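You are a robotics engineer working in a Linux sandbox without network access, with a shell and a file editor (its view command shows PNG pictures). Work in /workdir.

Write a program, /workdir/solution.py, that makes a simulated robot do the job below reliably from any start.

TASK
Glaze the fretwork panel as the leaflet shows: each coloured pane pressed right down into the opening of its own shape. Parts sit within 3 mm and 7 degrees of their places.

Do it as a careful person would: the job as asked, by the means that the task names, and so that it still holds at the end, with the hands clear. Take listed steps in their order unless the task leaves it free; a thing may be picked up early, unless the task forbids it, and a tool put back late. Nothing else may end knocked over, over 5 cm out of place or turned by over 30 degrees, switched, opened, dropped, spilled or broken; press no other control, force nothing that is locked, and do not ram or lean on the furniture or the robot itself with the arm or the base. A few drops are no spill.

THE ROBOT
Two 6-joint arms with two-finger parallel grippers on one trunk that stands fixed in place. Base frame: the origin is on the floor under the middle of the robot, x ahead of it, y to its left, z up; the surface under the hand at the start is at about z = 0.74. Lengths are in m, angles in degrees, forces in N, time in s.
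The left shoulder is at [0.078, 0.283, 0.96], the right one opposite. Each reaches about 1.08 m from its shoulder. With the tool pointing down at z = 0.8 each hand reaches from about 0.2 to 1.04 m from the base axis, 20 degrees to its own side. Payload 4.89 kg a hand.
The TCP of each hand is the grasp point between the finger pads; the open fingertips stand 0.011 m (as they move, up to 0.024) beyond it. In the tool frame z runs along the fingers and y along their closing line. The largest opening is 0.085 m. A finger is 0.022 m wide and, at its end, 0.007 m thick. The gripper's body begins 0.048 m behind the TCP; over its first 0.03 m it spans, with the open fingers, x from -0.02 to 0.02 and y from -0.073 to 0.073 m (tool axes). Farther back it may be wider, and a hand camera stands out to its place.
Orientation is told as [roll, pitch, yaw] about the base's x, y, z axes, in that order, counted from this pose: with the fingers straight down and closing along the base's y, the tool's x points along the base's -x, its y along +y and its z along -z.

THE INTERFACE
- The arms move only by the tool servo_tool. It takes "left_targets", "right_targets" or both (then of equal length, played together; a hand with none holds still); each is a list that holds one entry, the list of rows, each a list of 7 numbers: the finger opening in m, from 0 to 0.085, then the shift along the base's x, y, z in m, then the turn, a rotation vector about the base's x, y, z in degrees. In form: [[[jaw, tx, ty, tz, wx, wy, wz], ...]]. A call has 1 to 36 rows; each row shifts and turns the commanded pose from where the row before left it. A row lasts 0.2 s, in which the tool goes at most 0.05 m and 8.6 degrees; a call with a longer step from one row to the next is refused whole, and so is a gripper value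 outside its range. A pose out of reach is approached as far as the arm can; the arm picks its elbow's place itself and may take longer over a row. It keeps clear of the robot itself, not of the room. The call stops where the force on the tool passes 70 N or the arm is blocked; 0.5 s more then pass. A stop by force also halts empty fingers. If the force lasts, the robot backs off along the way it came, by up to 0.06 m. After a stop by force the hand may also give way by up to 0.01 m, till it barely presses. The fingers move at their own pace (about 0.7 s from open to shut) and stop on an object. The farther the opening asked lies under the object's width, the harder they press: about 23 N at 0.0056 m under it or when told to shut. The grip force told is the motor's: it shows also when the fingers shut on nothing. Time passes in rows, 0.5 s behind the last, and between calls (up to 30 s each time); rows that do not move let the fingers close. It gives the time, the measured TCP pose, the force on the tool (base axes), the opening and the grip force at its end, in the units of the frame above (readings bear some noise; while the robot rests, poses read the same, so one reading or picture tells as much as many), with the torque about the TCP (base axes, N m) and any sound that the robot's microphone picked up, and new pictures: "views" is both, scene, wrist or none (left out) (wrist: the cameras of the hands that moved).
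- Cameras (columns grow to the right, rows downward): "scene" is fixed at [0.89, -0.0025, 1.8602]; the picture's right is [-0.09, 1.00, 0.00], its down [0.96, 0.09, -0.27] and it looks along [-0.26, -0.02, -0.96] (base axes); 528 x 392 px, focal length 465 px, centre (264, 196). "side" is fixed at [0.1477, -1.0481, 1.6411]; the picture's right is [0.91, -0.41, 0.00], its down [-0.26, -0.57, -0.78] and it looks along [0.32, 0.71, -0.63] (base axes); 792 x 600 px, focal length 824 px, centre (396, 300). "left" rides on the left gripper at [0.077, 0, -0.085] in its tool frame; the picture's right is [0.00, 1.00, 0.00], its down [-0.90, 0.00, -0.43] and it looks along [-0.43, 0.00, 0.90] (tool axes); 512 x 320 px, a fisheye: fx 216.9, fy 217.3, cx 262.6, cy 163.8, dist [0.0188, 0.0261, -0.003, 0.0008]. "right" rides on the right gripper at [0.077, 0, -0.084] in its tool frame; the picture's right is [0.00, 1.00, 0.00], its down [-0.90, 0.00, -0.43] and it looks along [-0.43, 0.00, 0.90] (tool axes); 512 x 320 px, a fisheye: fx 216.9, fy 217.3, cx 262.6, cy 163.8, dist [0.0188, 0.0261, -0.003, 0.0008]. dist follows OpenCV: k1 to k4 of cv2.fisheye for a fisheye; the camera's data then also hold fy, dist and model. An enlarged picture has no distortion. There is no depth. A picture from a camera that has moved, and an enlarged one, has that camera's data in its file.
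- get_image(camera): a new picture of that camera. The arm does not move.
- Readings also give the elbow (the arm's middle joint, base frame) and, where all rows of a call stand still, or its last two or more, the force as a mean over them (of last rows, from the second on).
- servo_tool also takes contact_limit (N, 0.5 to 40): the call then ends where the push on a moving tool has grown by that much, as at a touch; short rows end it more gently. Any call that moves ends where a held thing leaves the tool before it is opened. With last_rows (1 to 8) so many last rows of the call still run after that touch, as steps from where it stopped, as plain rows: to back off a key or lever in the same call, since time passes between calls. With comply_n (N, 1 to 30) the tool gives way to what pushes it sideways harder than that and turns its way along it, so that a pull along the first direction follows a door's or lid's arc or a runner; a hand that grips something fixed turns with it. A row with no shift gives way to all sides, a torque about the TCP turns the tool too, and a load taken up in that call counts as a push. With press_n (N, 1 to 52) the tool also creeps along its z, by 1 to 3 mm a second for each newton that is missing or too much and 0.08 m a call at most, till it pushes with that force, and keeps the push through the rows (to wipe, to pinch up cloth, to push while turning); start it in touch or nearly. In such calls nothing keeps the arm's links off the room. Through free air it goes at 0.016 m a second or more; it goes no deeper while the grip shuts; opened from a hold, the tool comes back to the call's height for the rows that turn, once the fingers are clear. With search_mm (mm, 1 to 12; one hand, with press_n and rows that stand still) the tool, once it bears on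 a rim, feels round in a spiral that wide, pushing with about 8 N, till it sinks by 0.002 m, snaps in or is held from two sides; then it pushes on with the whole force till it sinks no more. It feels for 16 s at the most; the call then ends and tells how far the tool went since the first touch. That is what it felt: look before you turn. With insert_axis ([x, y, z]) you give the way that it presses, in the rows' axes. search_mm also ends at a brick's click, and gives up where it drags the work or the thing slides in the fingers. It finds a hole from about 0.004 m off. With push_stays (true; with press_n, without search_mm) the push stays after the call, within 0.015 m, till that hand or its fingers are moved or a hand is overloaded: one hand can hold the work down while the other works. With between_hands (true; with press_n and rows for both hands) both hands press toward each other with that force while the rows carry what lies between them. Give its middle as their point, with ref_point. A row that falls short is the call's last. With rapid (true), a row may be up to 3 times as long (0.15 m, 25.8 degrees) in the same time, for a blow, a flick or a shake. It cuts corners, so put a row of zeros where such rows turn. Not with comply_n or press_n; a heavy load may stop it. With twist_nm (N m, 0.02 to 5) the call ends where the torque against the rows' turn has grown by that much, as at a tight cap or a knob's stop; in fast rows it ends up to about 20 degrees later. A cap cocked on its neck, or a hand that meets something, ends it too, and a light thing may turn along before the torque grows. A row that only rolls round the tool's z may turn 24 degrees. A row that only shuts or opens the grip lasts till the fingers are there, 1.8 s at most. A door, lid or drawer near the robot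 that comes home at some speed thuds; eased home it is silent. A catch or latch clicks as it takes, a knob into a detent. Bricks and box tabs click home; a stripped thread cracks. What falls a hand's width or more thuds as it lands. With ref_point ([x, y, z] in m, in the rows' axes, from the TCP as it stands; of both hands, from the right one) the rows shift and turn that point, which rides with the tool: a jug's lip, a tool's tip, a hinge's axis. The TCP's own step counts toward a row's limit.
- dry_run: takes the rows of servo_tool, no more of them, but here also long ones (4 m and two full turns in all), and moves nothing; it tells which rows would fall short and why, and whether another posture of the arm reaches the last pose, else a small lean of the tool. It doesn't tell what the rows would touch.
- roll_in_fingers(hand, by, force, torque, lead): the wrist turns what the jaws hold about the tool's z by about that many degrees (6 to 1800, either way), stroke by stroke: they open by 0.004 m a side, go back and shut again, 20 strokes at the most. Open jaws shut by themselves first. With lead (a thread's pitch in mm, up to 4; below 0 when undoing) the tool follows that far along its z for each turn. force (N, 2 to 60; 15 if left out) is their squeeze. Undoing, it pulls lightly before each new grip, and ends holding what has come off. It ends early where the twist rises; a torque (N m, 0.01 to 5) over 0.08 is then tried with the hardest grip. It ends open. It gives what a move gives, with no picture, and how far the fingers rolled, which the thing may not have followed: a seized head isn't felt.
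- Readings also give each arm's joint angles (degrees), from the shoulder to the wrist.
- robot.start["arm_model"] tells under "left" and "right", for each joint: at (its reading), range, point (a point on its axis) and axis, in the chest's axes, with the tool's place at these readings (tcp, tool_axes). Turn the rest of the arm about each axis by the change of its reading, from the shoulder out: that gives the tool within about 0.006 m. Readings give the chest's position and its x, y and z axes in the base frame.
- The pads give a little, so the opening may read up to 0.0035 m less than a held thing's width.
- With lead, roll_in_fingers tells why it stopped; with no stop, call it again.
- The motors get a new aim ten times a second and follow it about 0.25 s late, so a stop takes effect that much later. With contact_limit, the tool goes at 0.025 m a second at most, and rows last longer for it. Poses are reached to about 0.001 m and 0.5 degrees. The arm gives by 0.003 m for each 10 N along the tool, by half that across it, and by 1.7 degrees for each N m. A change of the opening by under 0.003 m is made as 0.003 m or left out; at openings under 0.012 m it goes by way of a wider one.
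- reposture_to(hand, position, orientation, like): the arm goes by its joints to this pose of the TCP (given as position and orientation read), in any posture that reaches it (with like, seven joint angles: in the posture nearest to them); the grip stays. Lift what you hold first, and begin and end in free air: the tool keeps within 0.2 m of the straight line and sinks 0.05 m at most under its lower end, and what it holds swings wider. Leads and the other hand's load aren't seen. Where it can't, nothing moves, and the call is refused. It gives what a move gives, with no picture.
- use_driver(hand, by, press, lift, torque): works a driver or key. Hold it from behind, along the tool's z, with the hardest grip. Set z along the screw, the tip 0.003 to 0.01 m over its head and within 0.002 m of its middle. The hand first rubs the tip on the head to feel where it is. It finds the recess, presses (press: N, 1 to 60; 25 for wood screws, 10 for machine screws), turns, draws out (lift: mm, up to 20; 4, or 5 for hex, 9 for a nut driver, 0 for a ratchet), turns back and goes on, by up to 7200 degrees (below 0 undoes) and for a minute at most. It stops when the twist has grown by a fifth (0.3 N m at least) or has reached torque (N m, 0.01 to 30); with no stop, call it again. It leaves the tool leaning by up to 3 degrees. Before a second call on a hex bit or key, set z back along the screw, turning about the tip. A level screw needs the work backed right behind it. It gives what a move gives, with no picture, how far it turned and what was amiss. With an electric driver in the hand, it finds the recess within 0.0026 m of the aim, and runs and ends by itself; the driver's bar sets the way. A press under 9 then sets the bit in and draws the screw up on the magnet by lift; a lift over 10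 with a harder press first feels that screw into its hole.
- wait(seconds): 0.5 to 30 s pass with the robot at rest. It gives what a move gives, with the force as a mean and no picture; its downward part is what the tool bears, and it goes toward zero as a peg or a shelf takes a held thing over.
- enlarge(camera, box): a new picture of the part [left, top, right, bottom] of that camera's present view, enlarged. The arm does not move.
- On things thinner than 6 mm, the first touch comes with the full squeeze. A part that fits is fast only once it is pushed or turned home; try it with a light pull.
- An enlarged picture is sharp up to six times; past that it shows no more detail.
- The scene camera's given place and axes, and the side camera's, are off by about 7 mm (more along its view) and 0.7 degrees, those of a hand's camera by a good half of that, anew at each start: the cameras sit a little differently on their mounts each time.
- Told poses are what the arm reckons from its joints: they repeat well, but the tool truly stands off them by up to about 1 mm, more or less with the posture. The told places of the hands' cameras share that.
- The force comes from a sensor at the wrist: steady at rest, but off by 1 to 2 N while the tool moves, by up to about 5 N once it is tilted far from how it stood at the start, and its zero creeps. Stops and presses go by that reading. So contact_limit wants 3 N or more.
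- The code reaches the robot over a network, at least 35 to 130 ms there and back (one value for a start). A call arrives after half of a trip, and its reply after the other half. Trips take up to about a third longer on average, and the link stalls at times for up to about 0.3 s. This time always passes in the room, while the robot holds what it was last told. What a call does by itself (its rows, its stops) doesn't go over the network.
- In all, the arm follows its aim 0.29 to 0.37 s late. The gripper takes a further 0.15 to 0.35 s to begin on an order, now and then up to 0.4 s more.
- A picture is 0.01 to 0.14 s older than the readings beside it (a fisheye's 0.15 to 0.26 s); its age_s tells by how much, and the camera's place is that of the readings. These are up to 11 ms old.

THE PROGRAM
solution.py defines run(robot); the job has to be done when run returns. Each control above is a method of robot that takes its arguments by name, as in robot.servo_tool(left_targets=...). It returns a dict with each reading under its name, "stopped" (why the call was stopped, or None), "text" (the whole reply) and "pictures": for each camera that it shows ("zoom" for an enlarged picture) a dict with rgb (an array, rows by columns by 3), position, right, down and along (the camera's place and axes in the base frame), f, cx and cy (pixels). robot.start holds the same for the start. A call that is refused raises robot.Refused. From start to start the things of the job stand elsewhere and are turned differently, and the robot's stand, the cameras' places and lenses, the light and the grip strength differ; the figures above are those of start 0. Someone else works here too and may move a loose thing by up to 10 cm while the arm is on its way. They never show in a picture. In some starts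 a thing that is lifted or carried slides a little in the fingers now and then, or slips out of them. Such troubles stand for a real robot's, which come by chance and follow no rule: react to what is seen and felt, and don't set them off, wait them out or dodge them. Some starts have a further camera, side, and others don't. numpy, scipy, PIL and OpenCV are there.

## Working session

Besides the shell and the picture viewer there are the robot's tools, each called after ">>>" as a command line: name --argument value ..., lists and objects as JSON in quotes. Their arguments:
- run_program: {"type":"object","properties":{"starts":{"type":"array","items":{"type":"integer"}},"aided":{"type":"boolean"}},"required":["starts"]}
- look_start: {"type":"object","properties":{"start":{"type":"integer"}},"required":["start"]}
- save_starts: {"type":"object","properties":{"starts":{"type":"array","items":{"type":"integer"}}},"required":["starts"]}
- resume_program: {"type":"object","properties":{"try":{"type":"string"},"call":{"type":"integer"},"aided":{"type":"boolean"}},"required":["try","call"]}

Start 0 reads:
time: 0.0
left_position: [0.5121, 0.3439, 1.0823]
left_orientation: [0.0, -0.1, 0.1]
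left_wrist_force: [0.0, 0.0, 0.0]
left_wrist_torque: [0.0, 0.0, 0.0]
left_finger_gap: 0.0853
left_grasp_force: 0.0
left_joint angles: [-7.5, -6.7, 0.0, 105.2, 98.6, 89.9, -7.4]
left_elbow: [0.012, 0.407, 1.3821]
right_position: [0.5504, -0.1055, 1.0649]
right_orientation: [0.0, 0.0, 0.0]
right_wrist_force: [0.0, 0.0, 0.0]
right_wrist_torque: [0.0, 0.0, 0.0]
right_finger_gap: 0.0853
right_grasp_force: 0.1
right_joint angles: [19.4, 11.0, 0.0, 89.3, 100.4, 90.0, 19.4]
right_elbow: [0.1338, -0.3861, 1.3769]
chest position: [-0.0001, -0.0001, 0.96]
chest axes: [[1.0, 0.0, 0.0], [0.0, 1.0, 0.0], [0.0, 0.0, 1.0]]
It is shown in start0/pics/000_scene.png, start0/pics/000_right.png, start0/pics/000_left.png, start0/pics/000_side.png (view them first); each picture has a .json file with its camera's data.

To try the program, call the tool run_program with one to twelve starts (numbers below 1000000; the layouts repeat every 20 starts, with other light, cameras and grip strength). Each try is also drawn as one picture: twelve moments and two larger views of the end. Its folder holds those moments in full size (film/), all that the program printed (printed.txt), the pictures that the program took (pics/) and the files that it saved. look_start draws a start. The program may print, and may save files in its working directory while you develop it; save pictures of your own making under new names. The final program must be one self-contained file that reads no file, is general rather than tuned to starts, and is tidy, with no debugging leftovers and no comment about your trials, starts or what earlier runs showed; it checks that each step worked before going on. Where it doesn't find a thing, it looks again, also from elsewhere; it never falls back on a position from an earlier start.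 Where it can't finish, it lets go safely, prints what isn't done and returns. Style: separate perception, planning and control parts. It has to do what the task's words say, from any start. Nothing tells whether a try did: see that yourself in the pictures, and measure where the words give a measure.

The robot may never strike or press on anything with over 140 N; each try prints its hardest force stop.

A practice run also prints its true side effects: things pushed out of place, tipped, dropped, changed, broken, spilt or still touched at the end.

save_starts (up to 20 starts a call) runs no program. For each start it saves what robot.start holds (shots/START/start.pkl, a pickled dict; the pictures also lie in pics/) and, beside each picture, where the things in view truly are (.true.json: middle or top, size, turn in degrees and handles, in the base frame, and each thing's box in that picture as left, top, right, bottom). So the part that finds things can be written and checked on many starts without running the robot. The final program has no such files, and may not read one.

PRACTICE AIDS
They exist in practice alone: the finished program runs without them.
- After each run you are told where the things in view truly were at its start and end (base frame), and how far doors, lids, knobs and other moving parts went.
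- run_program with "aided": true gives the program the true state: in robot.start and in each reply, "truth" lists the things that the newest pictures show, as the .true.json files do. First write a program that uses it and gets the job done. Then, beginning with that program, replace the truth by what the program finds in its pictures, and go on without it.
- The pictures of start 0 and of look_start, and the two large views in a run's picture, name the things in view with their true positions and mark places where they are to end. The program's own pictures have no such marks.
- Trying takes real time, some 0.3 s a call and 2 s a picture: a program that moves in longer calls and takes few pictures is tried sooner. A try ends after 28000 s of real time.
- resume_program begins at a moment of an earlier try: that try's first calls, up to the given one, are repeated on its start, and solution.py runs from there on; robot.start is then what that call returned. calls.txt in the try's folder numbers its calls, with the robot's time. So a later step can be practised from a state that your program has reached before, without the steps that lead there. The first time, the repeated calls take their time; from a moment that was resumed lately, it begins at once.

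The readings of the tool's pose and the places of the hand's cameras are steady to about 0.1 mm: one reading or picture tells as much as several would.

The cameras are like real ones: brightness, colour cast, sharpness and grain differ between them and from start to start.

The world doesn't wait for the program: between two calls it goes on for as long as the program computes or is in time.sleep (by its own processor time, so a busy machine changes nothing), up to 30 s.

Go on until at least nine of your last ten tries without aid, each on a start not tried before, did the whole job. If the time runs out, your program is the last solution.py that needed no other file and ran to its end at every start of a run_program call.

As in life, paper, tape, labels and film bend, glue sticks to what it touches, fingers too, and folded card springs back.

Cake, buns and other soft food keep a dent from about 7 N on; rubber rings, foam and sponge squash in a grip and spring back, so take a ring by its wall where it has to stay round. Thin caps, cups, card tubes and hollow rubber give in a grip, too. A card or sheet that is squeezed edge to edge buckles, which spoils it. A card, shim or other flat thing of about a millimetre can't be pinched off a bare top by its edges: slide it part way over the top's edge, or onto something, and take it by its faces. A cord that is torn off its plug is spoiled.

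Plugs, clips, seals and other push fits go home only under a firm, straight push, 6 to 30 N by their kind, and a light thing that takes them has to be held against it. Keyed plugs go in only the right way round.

```bash
cd /workdir; ls -laR . | head -50; cat start0/pics/*.json
```

```text
.:
total 16
drwxr-xr-x  4 agent agent 4096 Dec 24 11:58 .
drwxr-xr-x 22 root  root  4096 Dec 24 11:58 ..
drwxr-xr-x  2 agent agent 4096 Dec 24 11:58 pics
drwxr-xr-x  3 agent agent 4096 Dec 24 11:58 start0

./pics:
total 8
drwxr-xr-x 2 agent agent 4096 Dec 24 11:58 .
drwxr-xr-x 4 agent agent 4096 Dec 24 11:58 ..

./start0:
total 12
drwxr-xr-x 3 agent agent 4096 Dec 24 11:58 .
drwxr-xr-x 4 agent agent 4096 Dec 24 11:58 ..
drwxr-xr-x 2 agent agent 4096 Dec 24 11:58 pics

./start0/pics:
total 1548
drwxr-xr-x 2 agent agent   4096 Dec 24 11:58 .
drwxr-xr-x 3 agent agent   4096 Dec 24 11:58 ..
-rw-r--r-- 1 agent agent    270 Jan  1  1970 000_left.json
-rw-r--r-- 1 agent agent 264885 Jan  1  1970 000_left.png
-rw-r--r-- 1 agent agent    270 Jan  1  1970 000_right.json
-rw-r--r-- 1 agent agent 217144 Jan  1  1970 000_right.png
-rw-r--r-- 1 agent agent    195 Jan  1  1970 000_scene.json
-rw-r--r-- 1 agent agent 313816 Jan  1  1970 000_scene.png
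-rw-r--r-- 1 agent agent    199 Jan  1  1970 000_side.json
-rw-r--r-- 1 agent agent 755534 Jan  1  1970 000_side.png
{"position": [0.4356, 0.3438, 1.1666], "right": [-0.0029, 1.0, 0.0002], "down": [0.9021, 0.0026, 0.4315], "along": [0.4315, 0.0014, -0.9021], "f": 216.9, "cx": 262.6, "cy": 163.8, "fy": 217.3, "dist": [0.0188, 0.0261, -0.003, 0.0008], "model": "fisheye", "age_s": 0.182}{"position": [0.4729, -0.105, 1.1494], "right": [-0.0022, 1.0, 0.0007], "down": [0.9025, 0.0017, 0.4308], "along": [0.4308, 0.0016, -0.9025], "f": 216.9, "cx": 262.6, "cy": 163.8, "fy": 217.3, "dist": [0.0188, 0.0261, -0.003, 0.0008], "model": "fisheye", "age_s": 0.222}{"position": [0.89, -0.0025, 1.8602], "right": [-0.0939, 0.9956, 0.0], "down": [0.9599, 0.0906, -0.2653], "along": [-0.2641, -0.0249, -0.9642], "f": 465.3, "cx": 264.0, "cy": 196.0, "age_s": 0.1}{"position": [0.1477, -1.0481, 1.6411], "right": [0.9112, -0.4119, 0.0], "down": [-0.2589, -0.5727, -0.7778], "along": [0.3204, 0.7088, -0.6285], "f": 824.2, "cx": 396.0, "cy": 300.0, "age_s": 0.106}
```

View /workdir/start0/pics/000_scene.png

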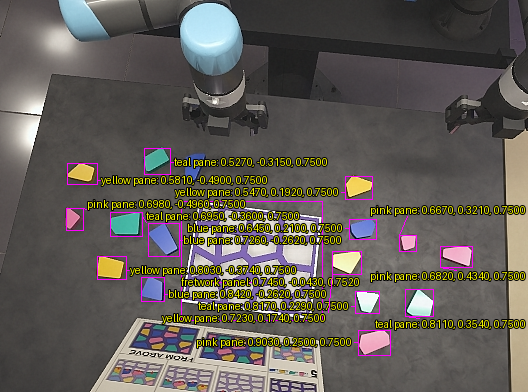

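View /workdir/start0/pics/000_right.png

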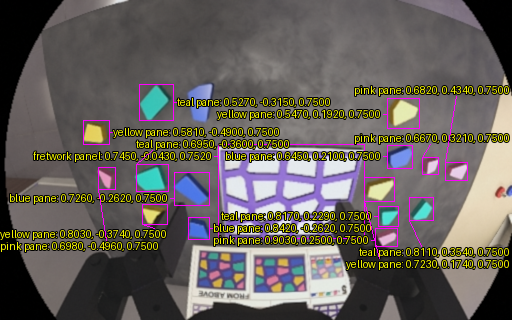

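View /workdir/start0/pics/000_left.png

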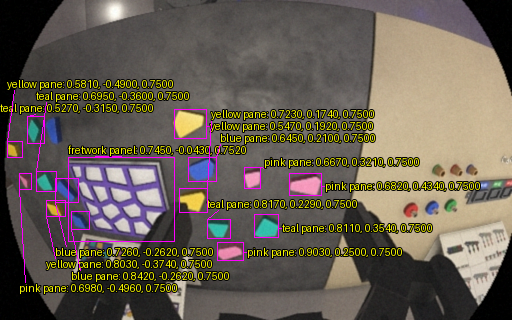

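View /workdir/start0/pics/000_side.png

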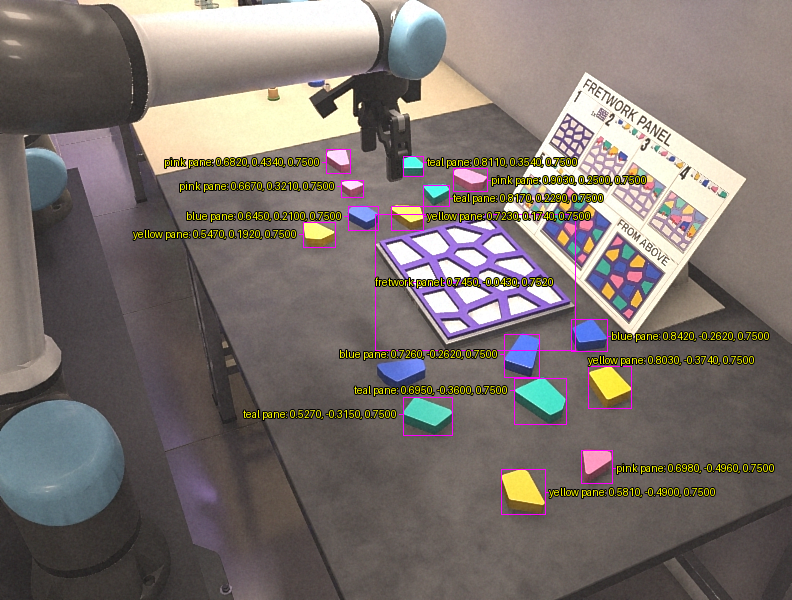

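>>> save_starts --starts '[0,1,2,3,4,5,6,7,8,9,10,11,12,13,14,15,16,17,18,19]'

```text
shots/0: start.pkl, pics/000_scene.true.json, pics/000_right.true.json, pics/000_left.true.json, pics/000_side.true.json
shots/1: start.pkl, pics/000_scene.true.json, pics/000_right.true.json, pics/000_left.true.json, pics/000_side.true.json
shots/2: start.pkl, pics/000_scene.true.json, pics/000_right.true.json, pics/000_left.true.json, pics/000_side.true.json
shots/3: start.pkl, pics/000_scene.true.json, pics/000_right.true.json, pics/000_left.true.json, pics/000_side.true.json
shots/4: start.pkl, pics/000_scene.true.json, pics/000_right.true.json, pics/000_left.true.json, pics/000_side.true.json
shots/5: start.pkl, pics/000_scene.true.json, pics/000_right.true.json, pics/000_left.true.json, pics/000_side.true.json
shots/6: start.pkl, pics/000_scene.true.json, pics/000_right.true.json, pics/000_left.true.json, pics/000_side.true.json
shots/7: start.pkl, pics/000_scene.true.json, pics/000_right.true.json, pics/000_left.true.json, pics/000_side.true.json
shots/8: start.pkl, pics/000_scene.true.json, pics/000_right.true.json, pics/000_left.true.json, pics/000_side.true.json
shots/9: start.pkl, pics/000_scene.true.json, pics/000_right.true.json, pics/000_left.true.json, pics/000_side.true.json
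shots/10: start.pkl, pics/000_scene.true.json, pics/000_right.true.json, pics/000_left.true.json, pics/000_side.true.json
shots/11: start.pkl, pics/000_scene.true.json, pics/000_right.true.json, pics/000_left.true.json, pics/000_side.true.json
shots/12: start.pkl, pics/000_scene.true.json, pics/000_right.true.json, pics/000_left.true.json, pics/000_side.true.json
shots/13: start.pkl, pics/000_scene.true.json, pics/000_right.true.json, pics/000_left.true.json, pics/000_side.true.json
shots/14: start.pkl, pics/000_scene.true.json, pics/000_right.true.json, pics/000_left.true.json, pics/000_side.true.json
shots/15: start.pkl, pics/000_scene.true.json, pics/000_right.true.json, pics/000_left.true.json, pics/000_side.true.json
shots/16: start.pkl, pics/000_scene.true.json, pics/000_right.true.json, pics/000_left.true.json, pics/000_side.true.json
shots/17: start.pkl, pics/000_scene.true.json, pics/000_right.true.json, pics/000_left.true.json, pics/000_side.true.json
shots/18: start.pkl, pics/000_scene.true.json, pics/000_right.true.json, pics/000_left.true.json, pics/000_side.true.json
shots/19: start.pkl, pics/000_scene.true.json, pics/000_right.true.json, pics/000_left.true.json, pics/000_side.true.json
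```

```bash
cd /workdir; ls -R . | head -60; nproc; free -g; python3 -c "import cv2, scipy, numpy, sys; print(cv2.__version__, scipy.__version__, numpy.__version__, sys.version)"; pip list 2>/dev/null
```

```text
.:
pics
shots
start0

./pics:

./shots:
0
1
10
11
12
13
14
15
16
17
18
19
2
3
4
5
6
7
8
9

./shots/0:
pics
start.pkl

./shots/0/pics:
000_left.json
000_left.png
000_left.true.json
000_right.json
000_right.png
000_right.true.json
000_scene.json
000_scene.png
000_scene.true.json
000_side.json
000_side.png
000_side.true.json

./shots/1:
pics
start.pkl

./shots/1/pics:
000_left.json
000_left.png
000_left.true.json
000_right.json
000_right.png
000_right.true.json
000_scene.json
000_scene.png
2
               total        used        free      shared  buff/cache   available
Mem:               3           0           3           0           0           3
Swap:              0           0           0
4.12.0 1.16.1 2.3.5 3.13.15 (main, Aug  5 2026, 12:25:43) [GCC 15.3.0]
```

```bash
cd /workdir; cat shots/0/pics/000_scene.true.json; echo; cat shots/0/pics/000_side.true.json | head -c 1500; python3 -c "
import pickle
d=pickle.load(open('shots/0/start.pkl','rb'))
for k,v in d.items():
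    if k=='pictures':
        for c,p in v.items(): print(c,{a:(b if a!='rgb' else b.shape) for a,b in p.items()})
    else: print(k,repr(v))
"; for i in $(seq 0 19); do ls shots/$i/pics/*.png | wc -l; done
```

```text
{"time_s": 0.0, "things": [{"name": "fretwork panel", "centre": [0.745, -0.043, 0.752], "size": [0.302, 0.242, 0.024], "yaw": -91.0, "tilt": 0, "foot_top_z": [0.74, 0.764], "box": [181, 201, 322, 320]}, {"name": "blue pane", "centre": [0.726, -0.262, 0.75], "size": [0.072, 0.046, 0.02], "yaw": -144.0, "tilt": 0, "foot_top_z": [0.74, 0.76], "box": [148, 223, 179, 256]}, {"name": "yellow pane", "centre": [0.803, -0.374, 0.75], "size": [0.06, 0.047, 0.02], "yaw": 90.0, "tilt": 0, "foot_top_z": [0.74, 0.76], "box": [97, 256, 126, 279]}, {"name": "teal pane", "centre": [0.527, -0.315, 0.75], "size": [0.064, 0.04, 0.02], "yaw": -52.0, "tilt": 0, "foot_top_z": [0.74, 0.76], "box": [144, 148, 170, 174]}, {"name": "pink pane", "centre": [0.667, 0.321, 0.75], "size": [0.035, 0.034, 0.02], "yaw": -77.0, "tilt": 0, "foot_top_z": [0.74, 0.76], "box": [399, 235, 416, 251]}, {"name": "teal pane", "centre": [0.695, -0.36, 0.75], "size": [0.068, 0.055, 0.02], "yaw": -84.0, "tilt": 0, "foot_top_z": [0.74, 0.76], "box": [110, 212, 142, 236]}, {"name": "pink pane", "centre": [0.682, 0.434, 0.75], "size": [0.065, 0.046, 0.02], "yaw": 84.0, "tilt": 0, "foot_top_z": [0.74, 0.76], "box": [440, 246, 472, 267]}, {"name": "blue pane", "centre": [0.842, -0.262, 0.75], "size": [0.048, 0.051, 0.02], "yaw": -14.0, "tilt": 0, "foot_top_z": [0.74, 0.76], "box": [141, 277, 164, 301]}, {"name": "yellow pane", "centre": [0.581, -0.49, 0.75], "size": [0.044, 0.061, 0.02], "yaw": 165.0, "tilt": 0, "foot_top_z": [0.74, 0.76], "box": [67, 163, 97, 184]}, {"name": "yellow pane", "centre": [0.547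, 0.192, 0.75], "size": [0.06, 0.055, 0.02], "yaw": -104.0, "tilt": 0, "foot_top_z": [0.74, 0.76], "box": [345, 176, 372, 199]}, {"name": "blue pane", "centre": [0.645, 0.21, 0.75], "size": [0.06, 0.049, 0.02], "yaw": -88.0, "tilt": 0, "foot_top_z": [0.74, 0.76], "box": [349, 219, 376, 239]}, {"name": "pink pane", "centre": [0.903, 0.25, 0.75], "size": [0.067, 0.06, 0.02], "yaw": -94.0, "tilt": 0, "foot_top_z": [0.74, 0.76], "box": [358, 330, 390, 355]}, {"name": "teal pane", "centre": [0.817, 0.229, 0.75], "size": [0.045, 0.052, 0.02], "yaw": 179.0, "tilt": 0, "foot_top_z": [0.74, 0.76], "box": [355, 291, 379, 313]}, {"name": "pink pane", "centre": [0.698, -0.496, 0.75], "size": [0.038, 0.042, 0.02], "yaw": -29.0, "tilt": 0, "foot_top_z": [0.74, 0.76], "box": [66, 208, 83, 230]}, {"name": "teal pane", "centre": [0.811, 0.354, 0.75], "size": [0.06, 0.051, 0.02], "yaw": 155.0, "tilt": 0, "foot_top_z": [0.74, 0.76], "box": [405, 289, 433, 316]}, {"name": "yellow pane", "centre": [0.723, 0.174, 0.75], "size": [0.061, 0.057, 0.02], "yaw": -107.0, "tilt": 0, "foot_top_z": [0.74, 0.76], "box": [332, 251, 361, 274]}]}
{"time_s": 0.0, "things": [{"name": "fretwork panel", "centre": [0.745, -0.043, 0.752], "size": [0.302, 0.242, 0.024], "yaw": -91.0, "tilt": 0, "foot_top_z": [0.74, 0.764], "box": [375, 214, 575, 350]}, {"name": "blue pane", "centre": [0.726, -0.262, 0.75], "size": [0.072, 0.046, 0.02], "yaw": -144.0, "tilt": 0, "foot_top_z": [0.74, 0.76], "box": [504, 334, 539, 377]}, {"name": "yellow pane", "centre": [0.803, -0.374, 0.75], "size": [0.06, 0.047, 0.02], "yaw": 90.0, "tilt": 0, "foot_top_z": [0.74, 0.76], "box": [588, 366, 631, 408]}, {"name": "teal pane", "centre": [0.527, -0.315, 0.75], "size": [0.064, 0.04, 0.02], "yaw": -52.0, "tilt": 0, "foot_top_z": [0.74, 0.76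], "box": [403, 397, 452, 435]}, {"name": "pink pane", "centre": [0.667, 0.321, 0.75], "size": [0.035, 0.034, 0.02], "yaw": -77.0, "tilt": 0, "foot_top_z": [0.74, 0.76], "box": [341, 180, 363, 197]}, {"name": "teal pane", "centre": [0.695, -0.36, 0.75], "size": [0.068, 0.055, 0.02], "yaw": -84.0, "tilt": 0, "foot_top_z": [0.74, 0.76], "box": [514, 378, 566, 424]}, {"name": "pink pane", "centre": [0.682, 0.434, 0.75], "size": [0.065, 0.046, 0.02], "yaw": 84.0, "tilt": 0, "foot_top_z": [0.74, 0.76], "box": [326, 149, 350, 173]}, {"name": "blue pane", "centre": [0.842, -0.262, 0.75], "size": [0.048, 0.051, 0.02], "yaw": -14.0, "tilt": 0, "foot_top_z": [0.74, 0.76], "box": [571, 319, 607, 351]}, {"name": "yellow pane", "centre": [0.581, -0.49, 0.75], "size": [0.044, 0.061, 0.02], "yaw": 165.0, "tilt": 0, "foot_top_z": stopped None
text 'time: 0.0\nleft_position: [0.5121, 0.3439, 1.0823]\nleft_orientation: [0.0, -0.1, 0.1]\nleft_wrist_force: [0.0, 0.0, 0.0]\nleft_wrist_torque: [0.0, 0.0, 0.0]\nleft_finger_gap: 0.0853\nleft_grasp_force: 0.0\nleft_joint angles: [-7.5, -6.7, 0.0, 105.2, 98.6, 89.9, -7.4]\nleft_elbow: [0.012, 0.407, 1.3821]\nright_position: [0.5504, -0.1055, 1.0649]\nright_orientation: [0.0, 0.0, 0.0]\nright_wrist_force: [0.0, 0.0, 0.0]\nright_wrist_torque: [0.0, 0.0, 0.0]\nright_finger_gap: 0.0853\nright_grasp_force: 0.1\nright_joint angles: [19.4, 11.0, 0.0, 89.3, 100.4, 90.0, 19.4]\nright_elbow: [0.1338, -0.3861, 1.3769]\nchest position: [-0.0001, -0.0001, 0.96]\nchest axes: [[1.0, 0.0, 0.0], [0.0, 1.0, 0.0], [0.0, 0.0, 1.0]]'
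time 0.0
left_position [0.5121, 0.3439, 1.0823]
left_orientation [0.0, -0.1, 0.1]
left_wrist_force [0.0, 0.0, 0.0]
left_wrist_torque [0.0, 0.0, 0.0]
left_finger_gap 0.0853
left_grasp_force 0.0
left_joint angles [-7.5, -6.7, 0.0, 105.2, 98.6, 89.9, -7.4]
left_elbow [0.012, 0.407, 1.3821]
right_position [0.5504, -0.1055, 1.0649]
right_orientation [0.0, 0.0, 0.0]
right_wrist_force [0.0, 0.0, 0.0]
right_wrist_torque [0.0, 0.0, 0.0]
right_finger_gap 0.0853
right_grasp_force 0.1
right_joint angles [19.4, 11.0, 0.0, 89.3, 100.4, 90.0, 19.4]
right_elbow [0.1338, -0.3861, 1.3769]
chest position [-0.0001, -0.0001, 0.96]
chest axes [[1.0, 0.0, 0.0], [0.0, 1.0, 0.0], [0.0, 0.0, 1.0]]
scene {'position': array([ 0.89  , -0.0025,  1.8602]), 'right': array([-0.0939,  0.9956,  0.    ]), 'down': array([ 0.9599,  0.0906, -0.2653]), 'along': array([-0.2641, -0.0249, -0.9642]), 'f': 465.3, 'cx': 264.0, 'cy': 196.0, 'age_s': 0.1, 'rgb': (392, 528, 3)}
right {'position': array([ 0.4729, -0.105 ,  1.1494]), 'right': array([-2.2e-03,  1.0e+00,  7.0e-04]), 'down': array([0.9025, 0.0017, 0.4308]), 'along': array([ 0.4308,  0.0016, -0.9025]), 'f': 216.9, 'cx': 262.6, 'cy': 163.8, 'fy': 217.3, 'dist': array([ 0.0188,  0.0261, -0.003 ,  0.0008]), 'model': 'fisheye', 'age_s': 0.222, 'rgb': (320, 512, 3)}
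left {'position': array([0.4356, 0.3438, 1.1666]), 'right': array([-2.9e-03,  1.0e+00,  2.0e-04]), 'down': array([0.9021, 0.0026, 0.4315]), 'along': array([ 0.4315,  0.0014, -0.9021]), 'f': 216.9, 'cx': 262.6, 'cy': 163.8, 'fy': 217.3, 'dist': array([ 0.0188,  0.0261, -0.003 ,  0.0008]), 'model': 'fisheye', 'age_s': 0.182, 'rgb': (320, 512, 3)}
side {'position': array([ 0.1477, -1.0481,  1.6411]), 'right': array([ 0.9112, -0.4119,  0.    ]), 'down': array([-0.2589, -0.5727, -0.7778]), 'along': array([ 0.3204,  0.7088, -0.6285]), 'f': 824.2, 'cx': 396.0, 'cy': 300.0, 'age_s': 0.106, 'rgb': (600, 792, 3)}
arm_model {'left': {'at': [-7.45, -6.68, 0.0, 105.18, 98.57, 89.94, -7.37], 'range': [[-170.0, 170.0], [-95.0, 112.0], [0.0, 0.0], [2.0, 164.0], [-66.0, 273.0], [-170.0, 170.0], [-175.0, 175.0]], 'point': [[0.06, 0.42, 0.0], [0.0779, 0.2832, 0.0], [0.0779, 0.2832, 0.0], [0.0119, 0.4066, 0.4221], [0.3963, 0.4569, 0.3642], [0.4128, 0.331, 0.3642], [0.5121, 0.3439, 0.2643]], 'axis': [[0.0, 0.0, -1.0], [-0.1297, 0.9916, 0.0], [0.0, 0.0, 0.0], [-0.1297, 0.9916, 0.0], [0.1297, -0.9916, 0.0], [0.9916, 0.1297, 0.0013], [-0.0014, 0.0008, 1.0]], 'slides': [False, False, False, False, False, False, False], 'tcp': [0.5123, 0.3438, 0.1222], 'tool_axes': [[-1.0, -0.0015, -0.0014], [-0.0015, 1.0, -0.0008], [0.0014, -0.0008, -1.0]]}, 'right': {'at': [19.39, 11.01, 0.0, 89.32, 100.36, 90.02, 19.35], 'range': [[-170.0, 170.0], [-95.0, 112.0], [0.0, 0.0], [2.0, 164.0], [-66.0, 273.0], [-170.0, 170.0], [-175.0, 175.0]], 'point': [[0.06, -0.42, 0.0], [0.0142, -0.2898, 0.0], [0.0142, -0.2898, 0.0], [0.1343, -0.3864, 0.4172], [0.498, -0.2584, 0.3469], [0.4559, -0.1386, 0.3469], [0.5503, -0.1054, 0.2469]], 'axis': [[0.0, 0.0, 1.0], [-0.332, 0.9433, 0.0], [0.0, 0.0, 0.0], [-0.332, 0.9433, 0.0], [0.332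, -0.9433, 0.0], [-0.9433, -0.332, -0.0006], [0.0007, -0.0002, -1.0]], 'slides': [False, False, False, False, False, False, False], 'tcp': [0.5503, -0.1054, 0.1049], 'tool_axes': [[-1.0, -0.0007, -0.0007], [-0.0007, 1.0, -0.0002], [0.0007, -0.0002, -1.0]]}}
4
4
4
4
4
4
4
4
4
4
4
4
4
4
4
4
4
4
4
4
```

View /workdir/shots/0/pics/000_side.png

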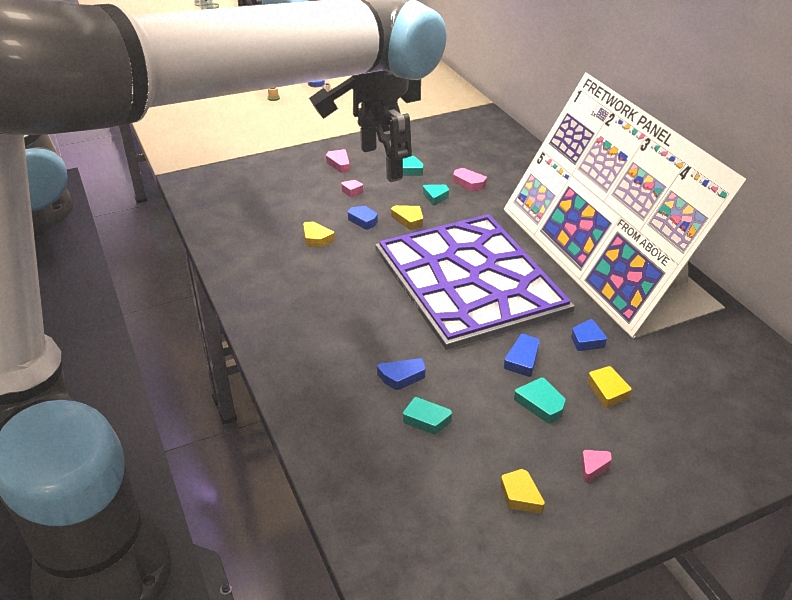

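```bash
cd /workdir; mkdir -p dev; python3 -c "
import cv2, numpy as np, os
for cam,s,nc in (('side',0.62,4),('scene',0.93,4)):
  for part in range(2):
    ims=[]
    for i in range(part*10,part*10+10):
        p=f'shots/{i}/pics/000_{cam}.png'
        im=cv2.imread(p)
        im=cv2.resize(im,None,fx=s,fy=s,interpolation=cv2.INTER_AREA)
        cv2.putText(im,str(i),(5,25),0,0.9,(0,255,255),2)
        ims.append(im)
    while len(ims)%nc: ims.append(np.zeros_like(ims[0]))
    print([im.shape for im in ims])
    h=max(im.shape[0] for im in ims); w=max(im.shape[1] for im in ims)
    ims=[cv2.copyMakeBorder(im,0,h-im.shape[0],0,w-im.shape[1],0) for im in ims]
    cv2.imwrite(f'dev/m_{cam}{part}.png',np.vstack([np.hstack(ims[i:i+nc]) for i in range(0,len(ims),nc)]))
"
python3 -c "
import json
for i in range(20):
    th={}
    for c in ('scene','side','left','right'):
        for t in json.load(open(f'/workdir/shots/{i}/pics/000_{c}.true.json'))['things']:
            th[(t['name'],tuple(t['centre']))]=t
    P=[t for t in th.values() if 'panel' in t['name']][0]
    ps=[t for t in th.values() if t['name'].endswith(' pane')]
    print(i,P['centre'],P['size'],P['yaw'],len(ps),sorted(set(t['name'] for t in th.values())), 'x',min(t['centre'][0] for t in ps),max(t['centre'][0] for t in ps),'y',min(t['centre'][1] for t in ps),max(t['centre'][1] for t in ps), set(t['size'][2] for t in ps), min(min(t['size'][:2]) for t in ps), max(max(t['size'][:2]) for t in ps))
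"
```

```text
[(372, 491, 3), (372, 491, 3), (372, 491, 3), (372, 491, 3), (372, 491, 3), (372, 491, 3), (372, 491, 3), (372, 491, 3), (372, 491, 3), (372, 491, 3), (372, 491, 3), (372, 491, 3)]
[(372, 491, 3), (372, 491, 3), (372, 491, 3), (372, 491, 3), (372, 491, 3), (372, 491, 3), (372, 491, 3), (372, 491, 3), (372, 491, 3), (372, 491, 3), (372, 491, 3), (372, 491, 3)]
[(365, 491, 3), (365, 491, 3), (365, 491, 3), (365, 491, 3), (365, 491, 3), (365, 491, 3), (365, 491, 3), (365, 491, 3), (365, 491, 3), (365, 491, 3), (365, 491, 3), (365, 491, 3)]
[(365, 491, 3), (365, 491, 3), (365, 491, 3), (365, 491, 3), (365, 491, 3), (365, 491, 3), (365, 491, 3), (365, 491, 3), (365, 491, 3), (365, 491, 3), (365, 491, 3), (365, 491, 3)]
0 [0.745, -0.043, 0.752] [0.302, 0.242, 0.024] -91.0 15 ['blue pane', 'fretwork panel', 'pink pane', 'teal pane', 'yellow pane'] x 0.527 0.903 y -0.496 0.434 {0.02} 0.034 0.072
1 [0.659, 0.061, 0.752] [0.302, 0.242, 0.024] -85.0 15 ['blue pane', 'fretwork panel', 'pink pane', 'teal pane', 'yellow pane'] x 0.367 0.758 y -0.393 0.473 {0.02} 0.034 0.072
2 [0.76, -0.146, 0.752] [0.302, 0.242, 0.024] -92.0 15 ['blue pane', 'fretwork panel', 'pink pane', 'teal pane', 'yellow pane'] x 0.547 1.009 y -0.584 0.3 {0.02} 0.034 0.072
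3 [0.763, 0.019, 0.752] [0.302, 0.242, 0.024] -89.0 15 ['blue pane', 'fretwork panel', 'pink pane', 'teal pane', 'yellow pane'] x 0.532 0.938 y -0.403 0.446 {0.02} 0.034 0.072
4 [0.657, -0.043, 0.752] [0.302, 0.242, 0.024] -94.0 15 ['blue pane', 'fretwork panel', 'pink pane', 'teal pane', 'yellow pane'] x 0.47 0.797 y -0.513 0.431 {0.02} 0.034 0.072
5 [0.788, -0.138, 0.752] [0.302, 0.242, 0.024] -86.0 15 ['blue pane', 'fretwork panel', 'pink pane', 'teal pane', 'yellow pane'] x 0.512 0.931 y -0.608 0.31 {0.02} 0.034 0.072
6 [0.856, -0.003, 0.752] [0.302, 0.242, 0.024] -92.0 15 ['blue pane', 'fretwork panel', 'pink pane', 'teal pane', 'yellow pane'] x 0.661 1.022 y -0.397 0.456 {0.02} 0.034 0.072
7 [0.77, -0.103, 0.752] [0.302, 0.242, 0.024] -88.0 15 ['blue pane', 'fretwork panel', 'pink pane', 'teal pane', 'yellow pane'] x 0.591 0.961 y -0.521 0.312 {0.02} 0.034 0.072
8 [0.614, 0.056, 0.752] [0.302, 0.242, 0.024] -87.0 15 ['blue pane', 'fretwork panel', 'pink pane', 'teal pane', 'yellow pane'] x 0.412 0.733 y -0.374 0.502 {0.02} 0.034 0.072
9 [0.782, 0.052, 0.752] [0.302, 0.242, 0.024] -95.0 15 ['blue pane', 'fretwork panel', 'pink pane', 'teal pane', 'yellow pane'] x 0.553 0.973 y -0.31 0.516 {0.02} 0.034 0.072
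10 [0.664, -0.093, 0.752] [0.302, 0.242, 0.024] -162.0 15 ['blue pane', 'fretwork panel', 'pink pane', 'teal pane', 'yellow pane'] x 0.513 0.946 y -0.561 0.341 {0.02} 0.034 0.072
11 [0.757, -0.15, 0.752] [0.302, 0.242, 0.024] 170.0 15 ['blue pane', 'fretwork panel', 'pink pane', 'teal pane', 'yellow pane'] x 0.554 0.923 y -0.561 0.307 {0.02} 0.034 0.072
12 [0.647, -0.105, 0.752] [0.302, 0.242, 0.024] -92.0 15 ['blue pane', 'fretwork panel', 'pink pane', 'teal pane', 'yellow pane'] x 0.452 0.809 y -0.587 0.352 {0.02} 0.034 0.072
13 [0.637, -0.054, 0.752] [0.302, 0.242, 0.024] -90.0 15 ['blue pane', 'fretwork panel', 'pink pane', 'teal pane', 'yellow pane'] x 0.472 0.864 y -0.451 0.367 {0.02} 0.034 0.072
14 [0.785, -0.033, 0.752] [0.302, 0.242, 0.024] -93.0 15 ['blue pane', 'fretwork panel', 'pink pane', 'teal pane', 'yellow pane'] x 0.573 1.001 y -0.475 0.419 {0.02} 0.034 0.072
15 [0.576, -0.086, 0.752] [0.302, 0.242, 0.024] -87.0 15 ['blue pane', 'fretwork panel', 'pink pane', 'teal pane', 'yellow pane'] x 0.395 0.802 y -0.499 0.327 {0.02} 0.034 0.072
16 [0.701, -0.091, 0.752] [0.302, 0.242, 0.024] -86.0 15 ['blue pane', 'fretwork panel', 'pink pane', 'teal pane', 'yellow pane'] x 0.464 0.825 y -0.529 0.351 {0.02} 0.034 0.072
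17 [0.733, -0.081, 0.752] [0.302, 0.242, 0.024] -91.0 15 ['blue pane', 'fretwork panel', 'pink pane', 'teal pane', 'yellow pane'] x 0.547 0.925 y -0.543 0.354 {0.02} 0.034 0.072
18 [0.775, -0.135, 0.752] [0.302, 0.242, 0.024] -85.0 15 ['blue pane', 'fretwork panel', 'pink pane', 'teal pane', 'yellow pane'] x 0.563 0.989 y -0.622 0.342 {0.02} 0.034 0.072
19 [0.81, -0.043, 0.752] [0.302, 0.242, 0.024] -88.0 15 ['blue pane', 'fretwork panel', 'pink pane', 'teal pane', 'yellow pane'] x 0.578 0.934 y -0.453 0.412 {0.02} 0.034 0.072
```

View /workdir/dev/m_side0.png

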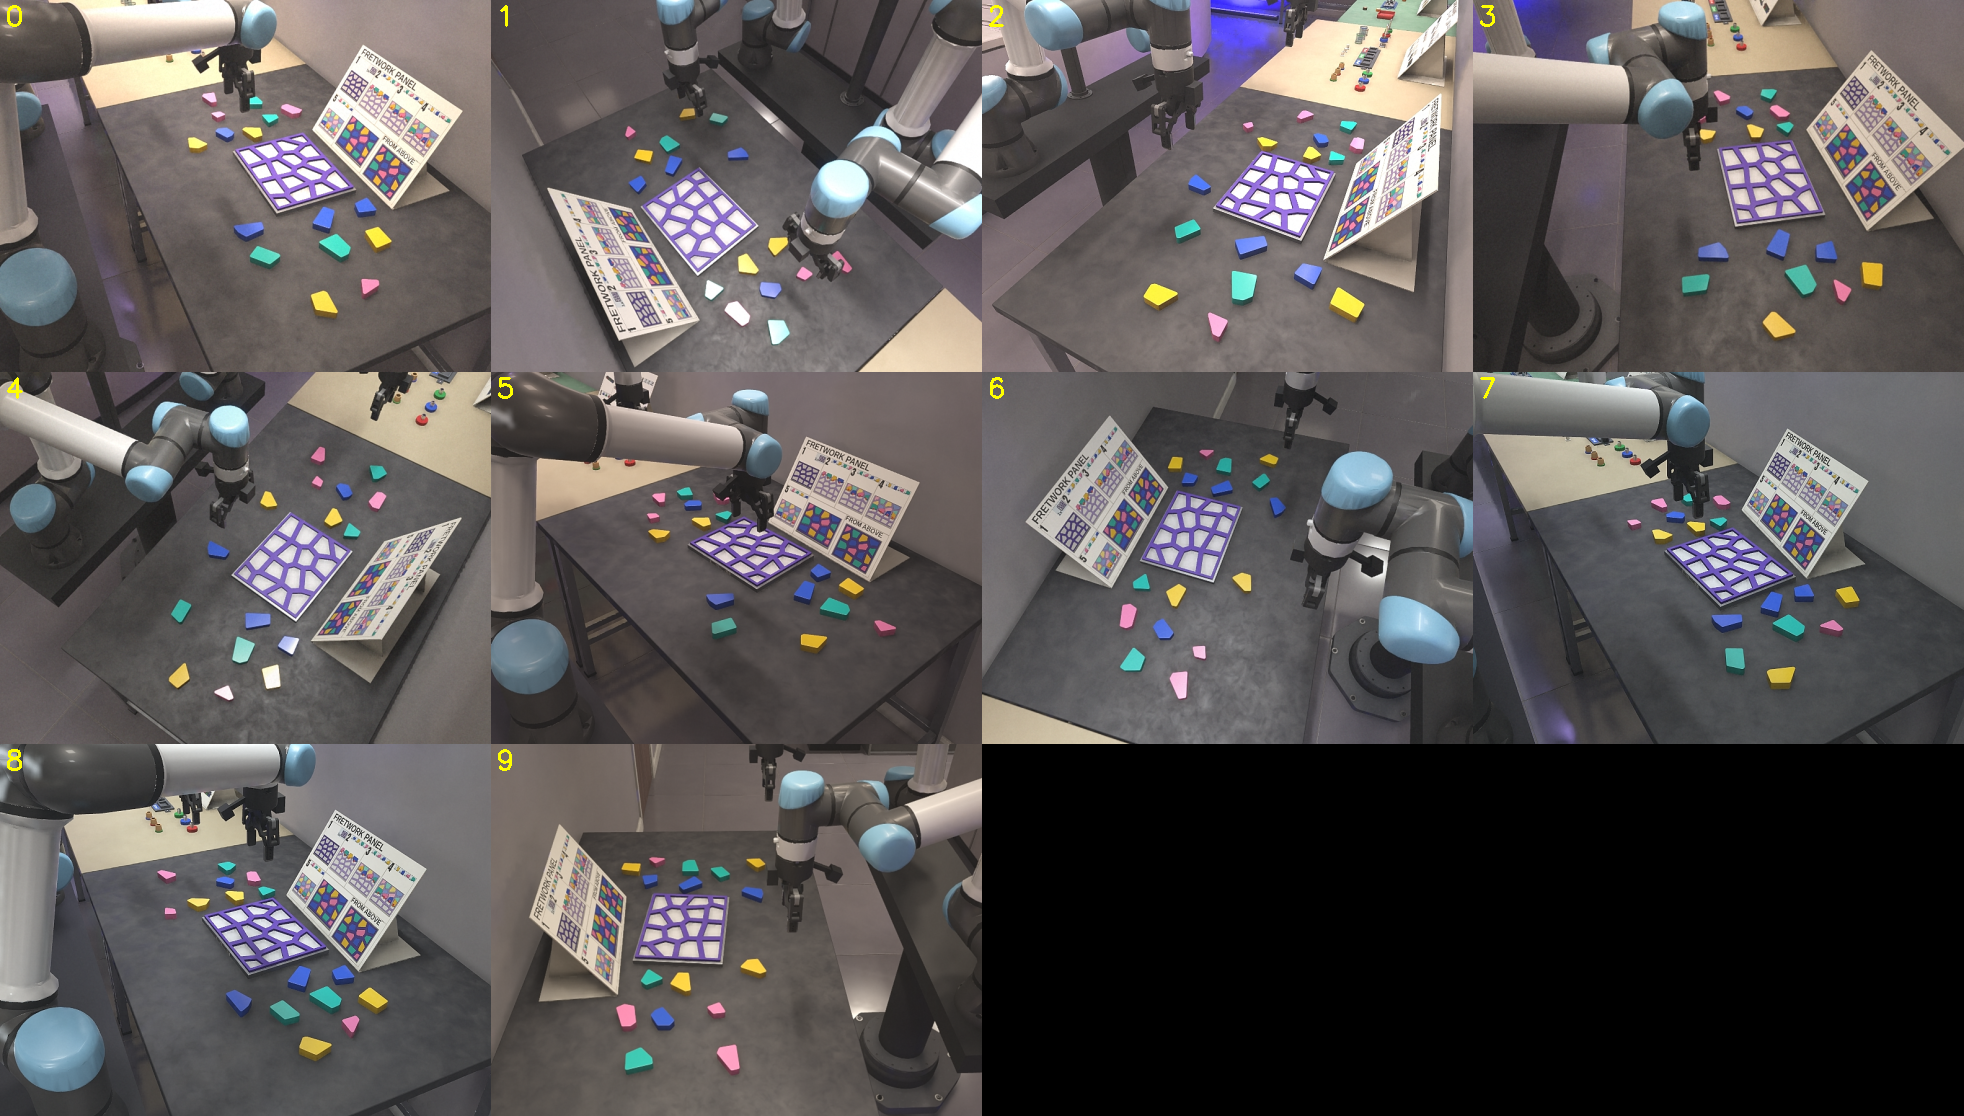

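View /workdir/dev/m_scene1.png

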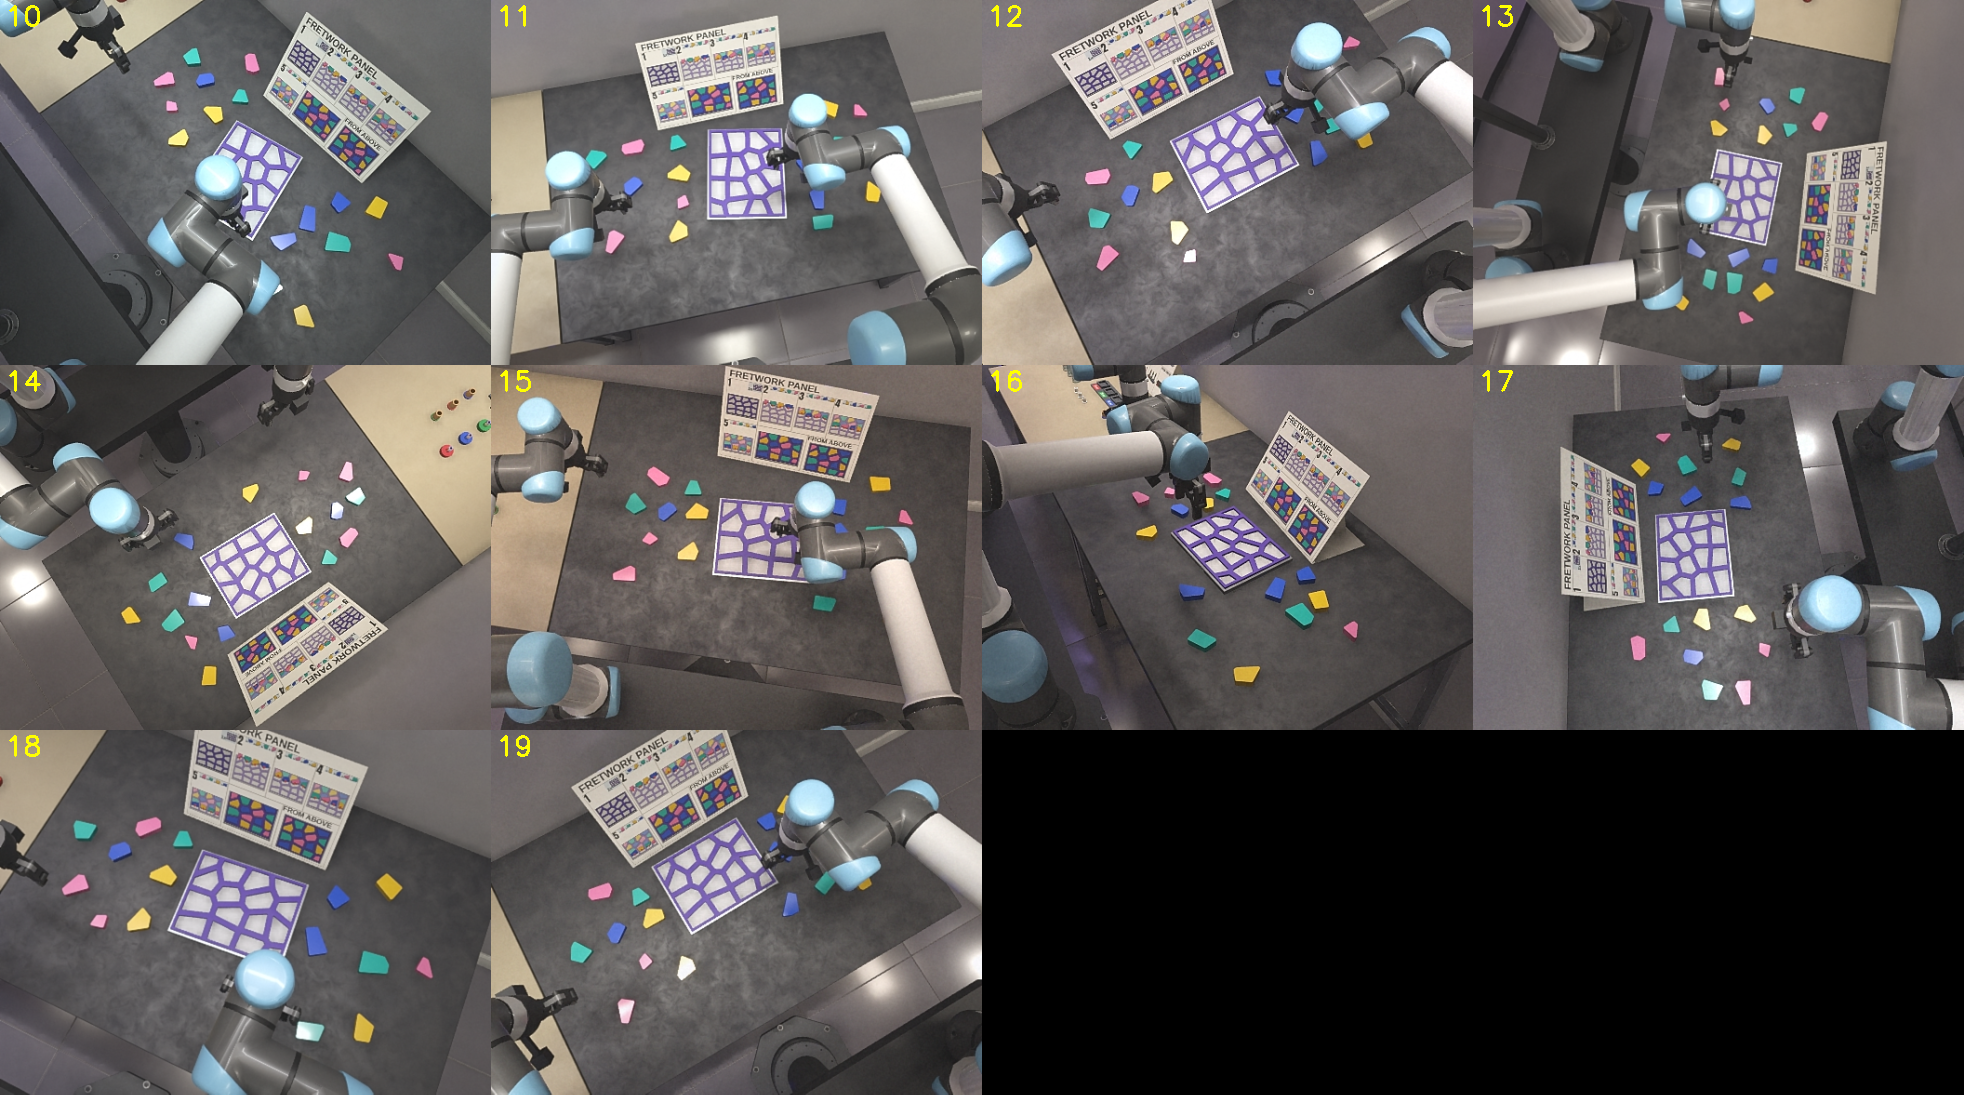

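```bash
cd /workdir; cat > solution.py <<'EOF'
import numpy as np, cv2, pickle
from scipy.spatial.transform import Rotation as Rot
def save(n,r,k):
    p=r['pictures'][k]; cv2.imwrite(n+'.png',p['rgb'][...,::-1]); pickle.dump(p,open(n+'.pkl','wb'))
    print(n,{a:(b if a!='rgb' else b.shape) for a,b in p.items()})
def run(robot):
    r=robot.enlarge(camera='side',box=[500,60,750,340]); save('leaf_side',r,'zoom'); print(r['text'])
    r=robot.enlarge(camera='side',box=[370,200,580,350]); save('panel_side',r,'zoom')
    rows=[[0.085,0.03,0.015,0.01,0,-7,0]]*5
    print(robot.dry_run(right_targets=[rows]))
    r=robot.servo_tool(right_targets=[rows],views='both'); print(r['text']); print(r.keys()); save('r1',r,'right')
    r=robot.enlarge(camera='right',box=[130,60,400,260]); save('r1z',r,'zoom'); print(r['text'])
    r=robot.servo_tool(right_targets=[[[0.085,0.0,0.0,0.0,0,-7,0]]*3],views='both'); print(r['text']); print(r.keys()); save('r2',r,'right')
    r=robot.enlarge(camera='right',box=[130,60,400,260]); save('r2z',r,'zoom')
EOF
```

```text
(no output)
```

>>> run_program --starts '[0]' --aided true

```text
start 0: the program ran to its end; ended at 3 s after 7 calls; force stops 0; side effects: none; picture: runs/002_start0/film.png
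truly, at the start (base frame, m): fretwork panel middle [0.745, -0.043, 0.752], turned -91.0 degrees; blue pane middle [0.726, -0.262, 0.75], turned -144.0 degrees; yellow pane middle [0.803, -0.374, 0.75], turned 90.0 degrees; teal pane middle [0.527, -0.315, 0.75], turned -52.0 degrees; pink pane middle [0.667, 0.321, 0.75], turned -77.0 degrees; teal pane middle [0.695, -0.36, 0.75], turned -84.0 degrees; pink pane middle [0.682, 0.434, 0.75], turned 84.0 degrees; blue pane middle [0.842, -0.262, 0.75], turned -14.0 degrees; yellow pane middle [0.581, -0.49, 0.75], turned 165.0 degrees; yellow pane middle [0.547, 0.192, 0.75], turned -104.0 degrees; blue pane middle [0.645, 0.21, 0.75], turned -88.0 degrees; pink pane middle [0.903, 0.25, 0.75], turned -94.0 degrees; teal pane middle [0.817, 0.229, 0.75], turned 179.0 degrees; pink pane middle [0.698, -0.496, 0.75], turned -29.0 degrees; teal pane middle [0.811, 0.354, 0.75], turned 155.0 degrees; yellow pane middle [0.723, 0.174, 0.75], turned -107.0 degrees
truly, at the end (base frame, m): fretwork panel middle [0.745, -0.043, 0.752], turned -91.0 degrees; blue pane middle [0.726, -0.262, 0.75], turned -144.0 degrees; yellow pane middle [0.803, -0.374, 0.75], turned 90.0 degrees; teal pane middle [0.527, -0.315, 0.75], turned -52.0 degrees; pink pane middle [0.667, 0.321, 0.75], turned -77.0 degrees; teal pane middle [0.695, -0.36, 0.75], turned -84.0 degrees; pink pane middle [0.682, 0.434, 0.75], turned 84.0 degrees; blue pane middle [0.842, -0.262, 0.75], turned -14.0 degrees; yellow pane middle [0.581, -0.49, 0.75], turned 165.0 degrees; yellow pane middle [0.547, 0.192, 0.75], turned -104.0 degrees; blue pane middle [0.645, 0.21, 0.75], turned -88.0 degrees; pink pane middle [0.903, 0.25, 0.75], turned -94.0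 degrees; teal pane middle [0.817, 0.229, 0.75], turned 179.0 degrees; pink pane middle [0.698, -0.496, 0.75], turned -29.0 degrees; teal pane middle [0.811, 0.354, 0.75], turned 155.0 degrees; yellow pane middle [0.723, 0.174, 0.75], turned -107.0 degrees
on': array([ 0.588 , -0.0293,  1.1401]), 'right': array([ 2.1e-03,  1.0e+00, -1.0e-04]), 'down': array([ 0.4924, -0.0009,  0.8703]), 'along': array([ 0.8703, -0.0019, -0.4924]), 'f': 216.9, 'cx': 262.6, 'cy': 163.8, 'fy': 217.3, 'dist': array([ 0.0188,  0.0261, -0.003 ,  0.0008]), 'model': 'fisheye', 'age_s': 0.224, 'rgb': (320, 512, 3)}
r1z {'position': array([ 0.588 , -0.0293,  1.1398]), 'right': array([ 1.8e-03,  1.0e+00, -1.0e-04]), 'down': array([ 4.916e-01, -8.000e-04,  8.708e-01]), 'along': array([ 0.8708, -0.0016, -0.4916]), 'f': 333.2, 'cx': 249.9, 'cy': 264.1, 'age_s': 0.227, 'rgb': (512, 512, 3)}
1.54 times; it has an f, cx and cy of its own
time: 3.4
left_position: [0.5121, 0.3439, 1.0823]
left_orientation: [-0.1, -0.1, 0.1]
left_wrist_force: [0.0, -0.3, 0.0]
left_wrist_torque: [0.04, 0.0, 0.0]
left_finger_gap: 0.0853
left_grasp_force: 0.0
left_joint angles: [-7.5, -6.7, 0.0, 105.2, 98.6, 89.9, -7.4]
left_elbow: [0.012, 0.407, 1.3821]
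right_position: [0.7, -0.0302, 1.1154]
right_orientation: [0.4, -56.0, -0.2]
right_wrist_force: [0.7, -1.7, 0.0]
right_wrist_torque: [0.14, 0.04, 0.24]
right_finger_gap: 0.0853
right_grasp_force: 0.1
right_joint angles: [28.3, 22.5, 0.0, 95.0, 170.2, 112.9, 16.9]
right_elbow: [0.2001, -0.3371, 1.3531]
right joints allow a turn about the tool's z of: [150.0, -190.0]
chest position: [-0.0001, -0.0001, 0.96]
chest axes: [[1.0, 0.0, 0.0], [0.0, 1.0, 0.0], [0.0, 0.0, 1.0]]
dict_keys(['stopped', 'text', 'time', 'left_position', 'left_orientation', 'left_wrist_force', 'left_wrist_torque', 'left_finger_gap', 'left_grasp_force', 'left_joint angles', 'left_elbow', 'right_position', 'right_orientation', 'right_wrist_force', 'right_wrist_torque', 'right_finger_gap', 'right_grasp_force', 'right_joint angles', 'right_elbow', "right joints allow a turn about the tool's z of", 'chest position', 'chest axes', 'truth', 'pictures'])
r2 {'position': array([ 0.5865, -0.0299,  1.0988]), 'right': array([-0.0033,  1.    ,  0.0051]), 'down': array([ 0.1478, -0.0045,  0.989 ]), 'along': array([ 0.989 ,  0.0041, -0.1478]), 'f': 216.9, 'cx': 262.6, 'cy': 163.8, 'fy': 217.3, 'dist': array([ 0.0188,  0.0261, -0.003 ,  0.0008]), 'model': 'fisheye', 'age_s': 0.213, 'rgb': (320, 512, 3)}
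r2z {'position': array([ 0.5867, -0.0299,  1.0987]), 'right': array([-0.0031,  1.    ,  0.0048]), 'down': array([ 0.1477, -0.0043,  0.989 ]), 'along': array([ 0.9891,  0.0038, -0.1477]), 'f': 333.2, 'cx': 249.9, 'cy': 264.1, 'age_s': 0.216, 'rgb': (512, 512, 3)}
```

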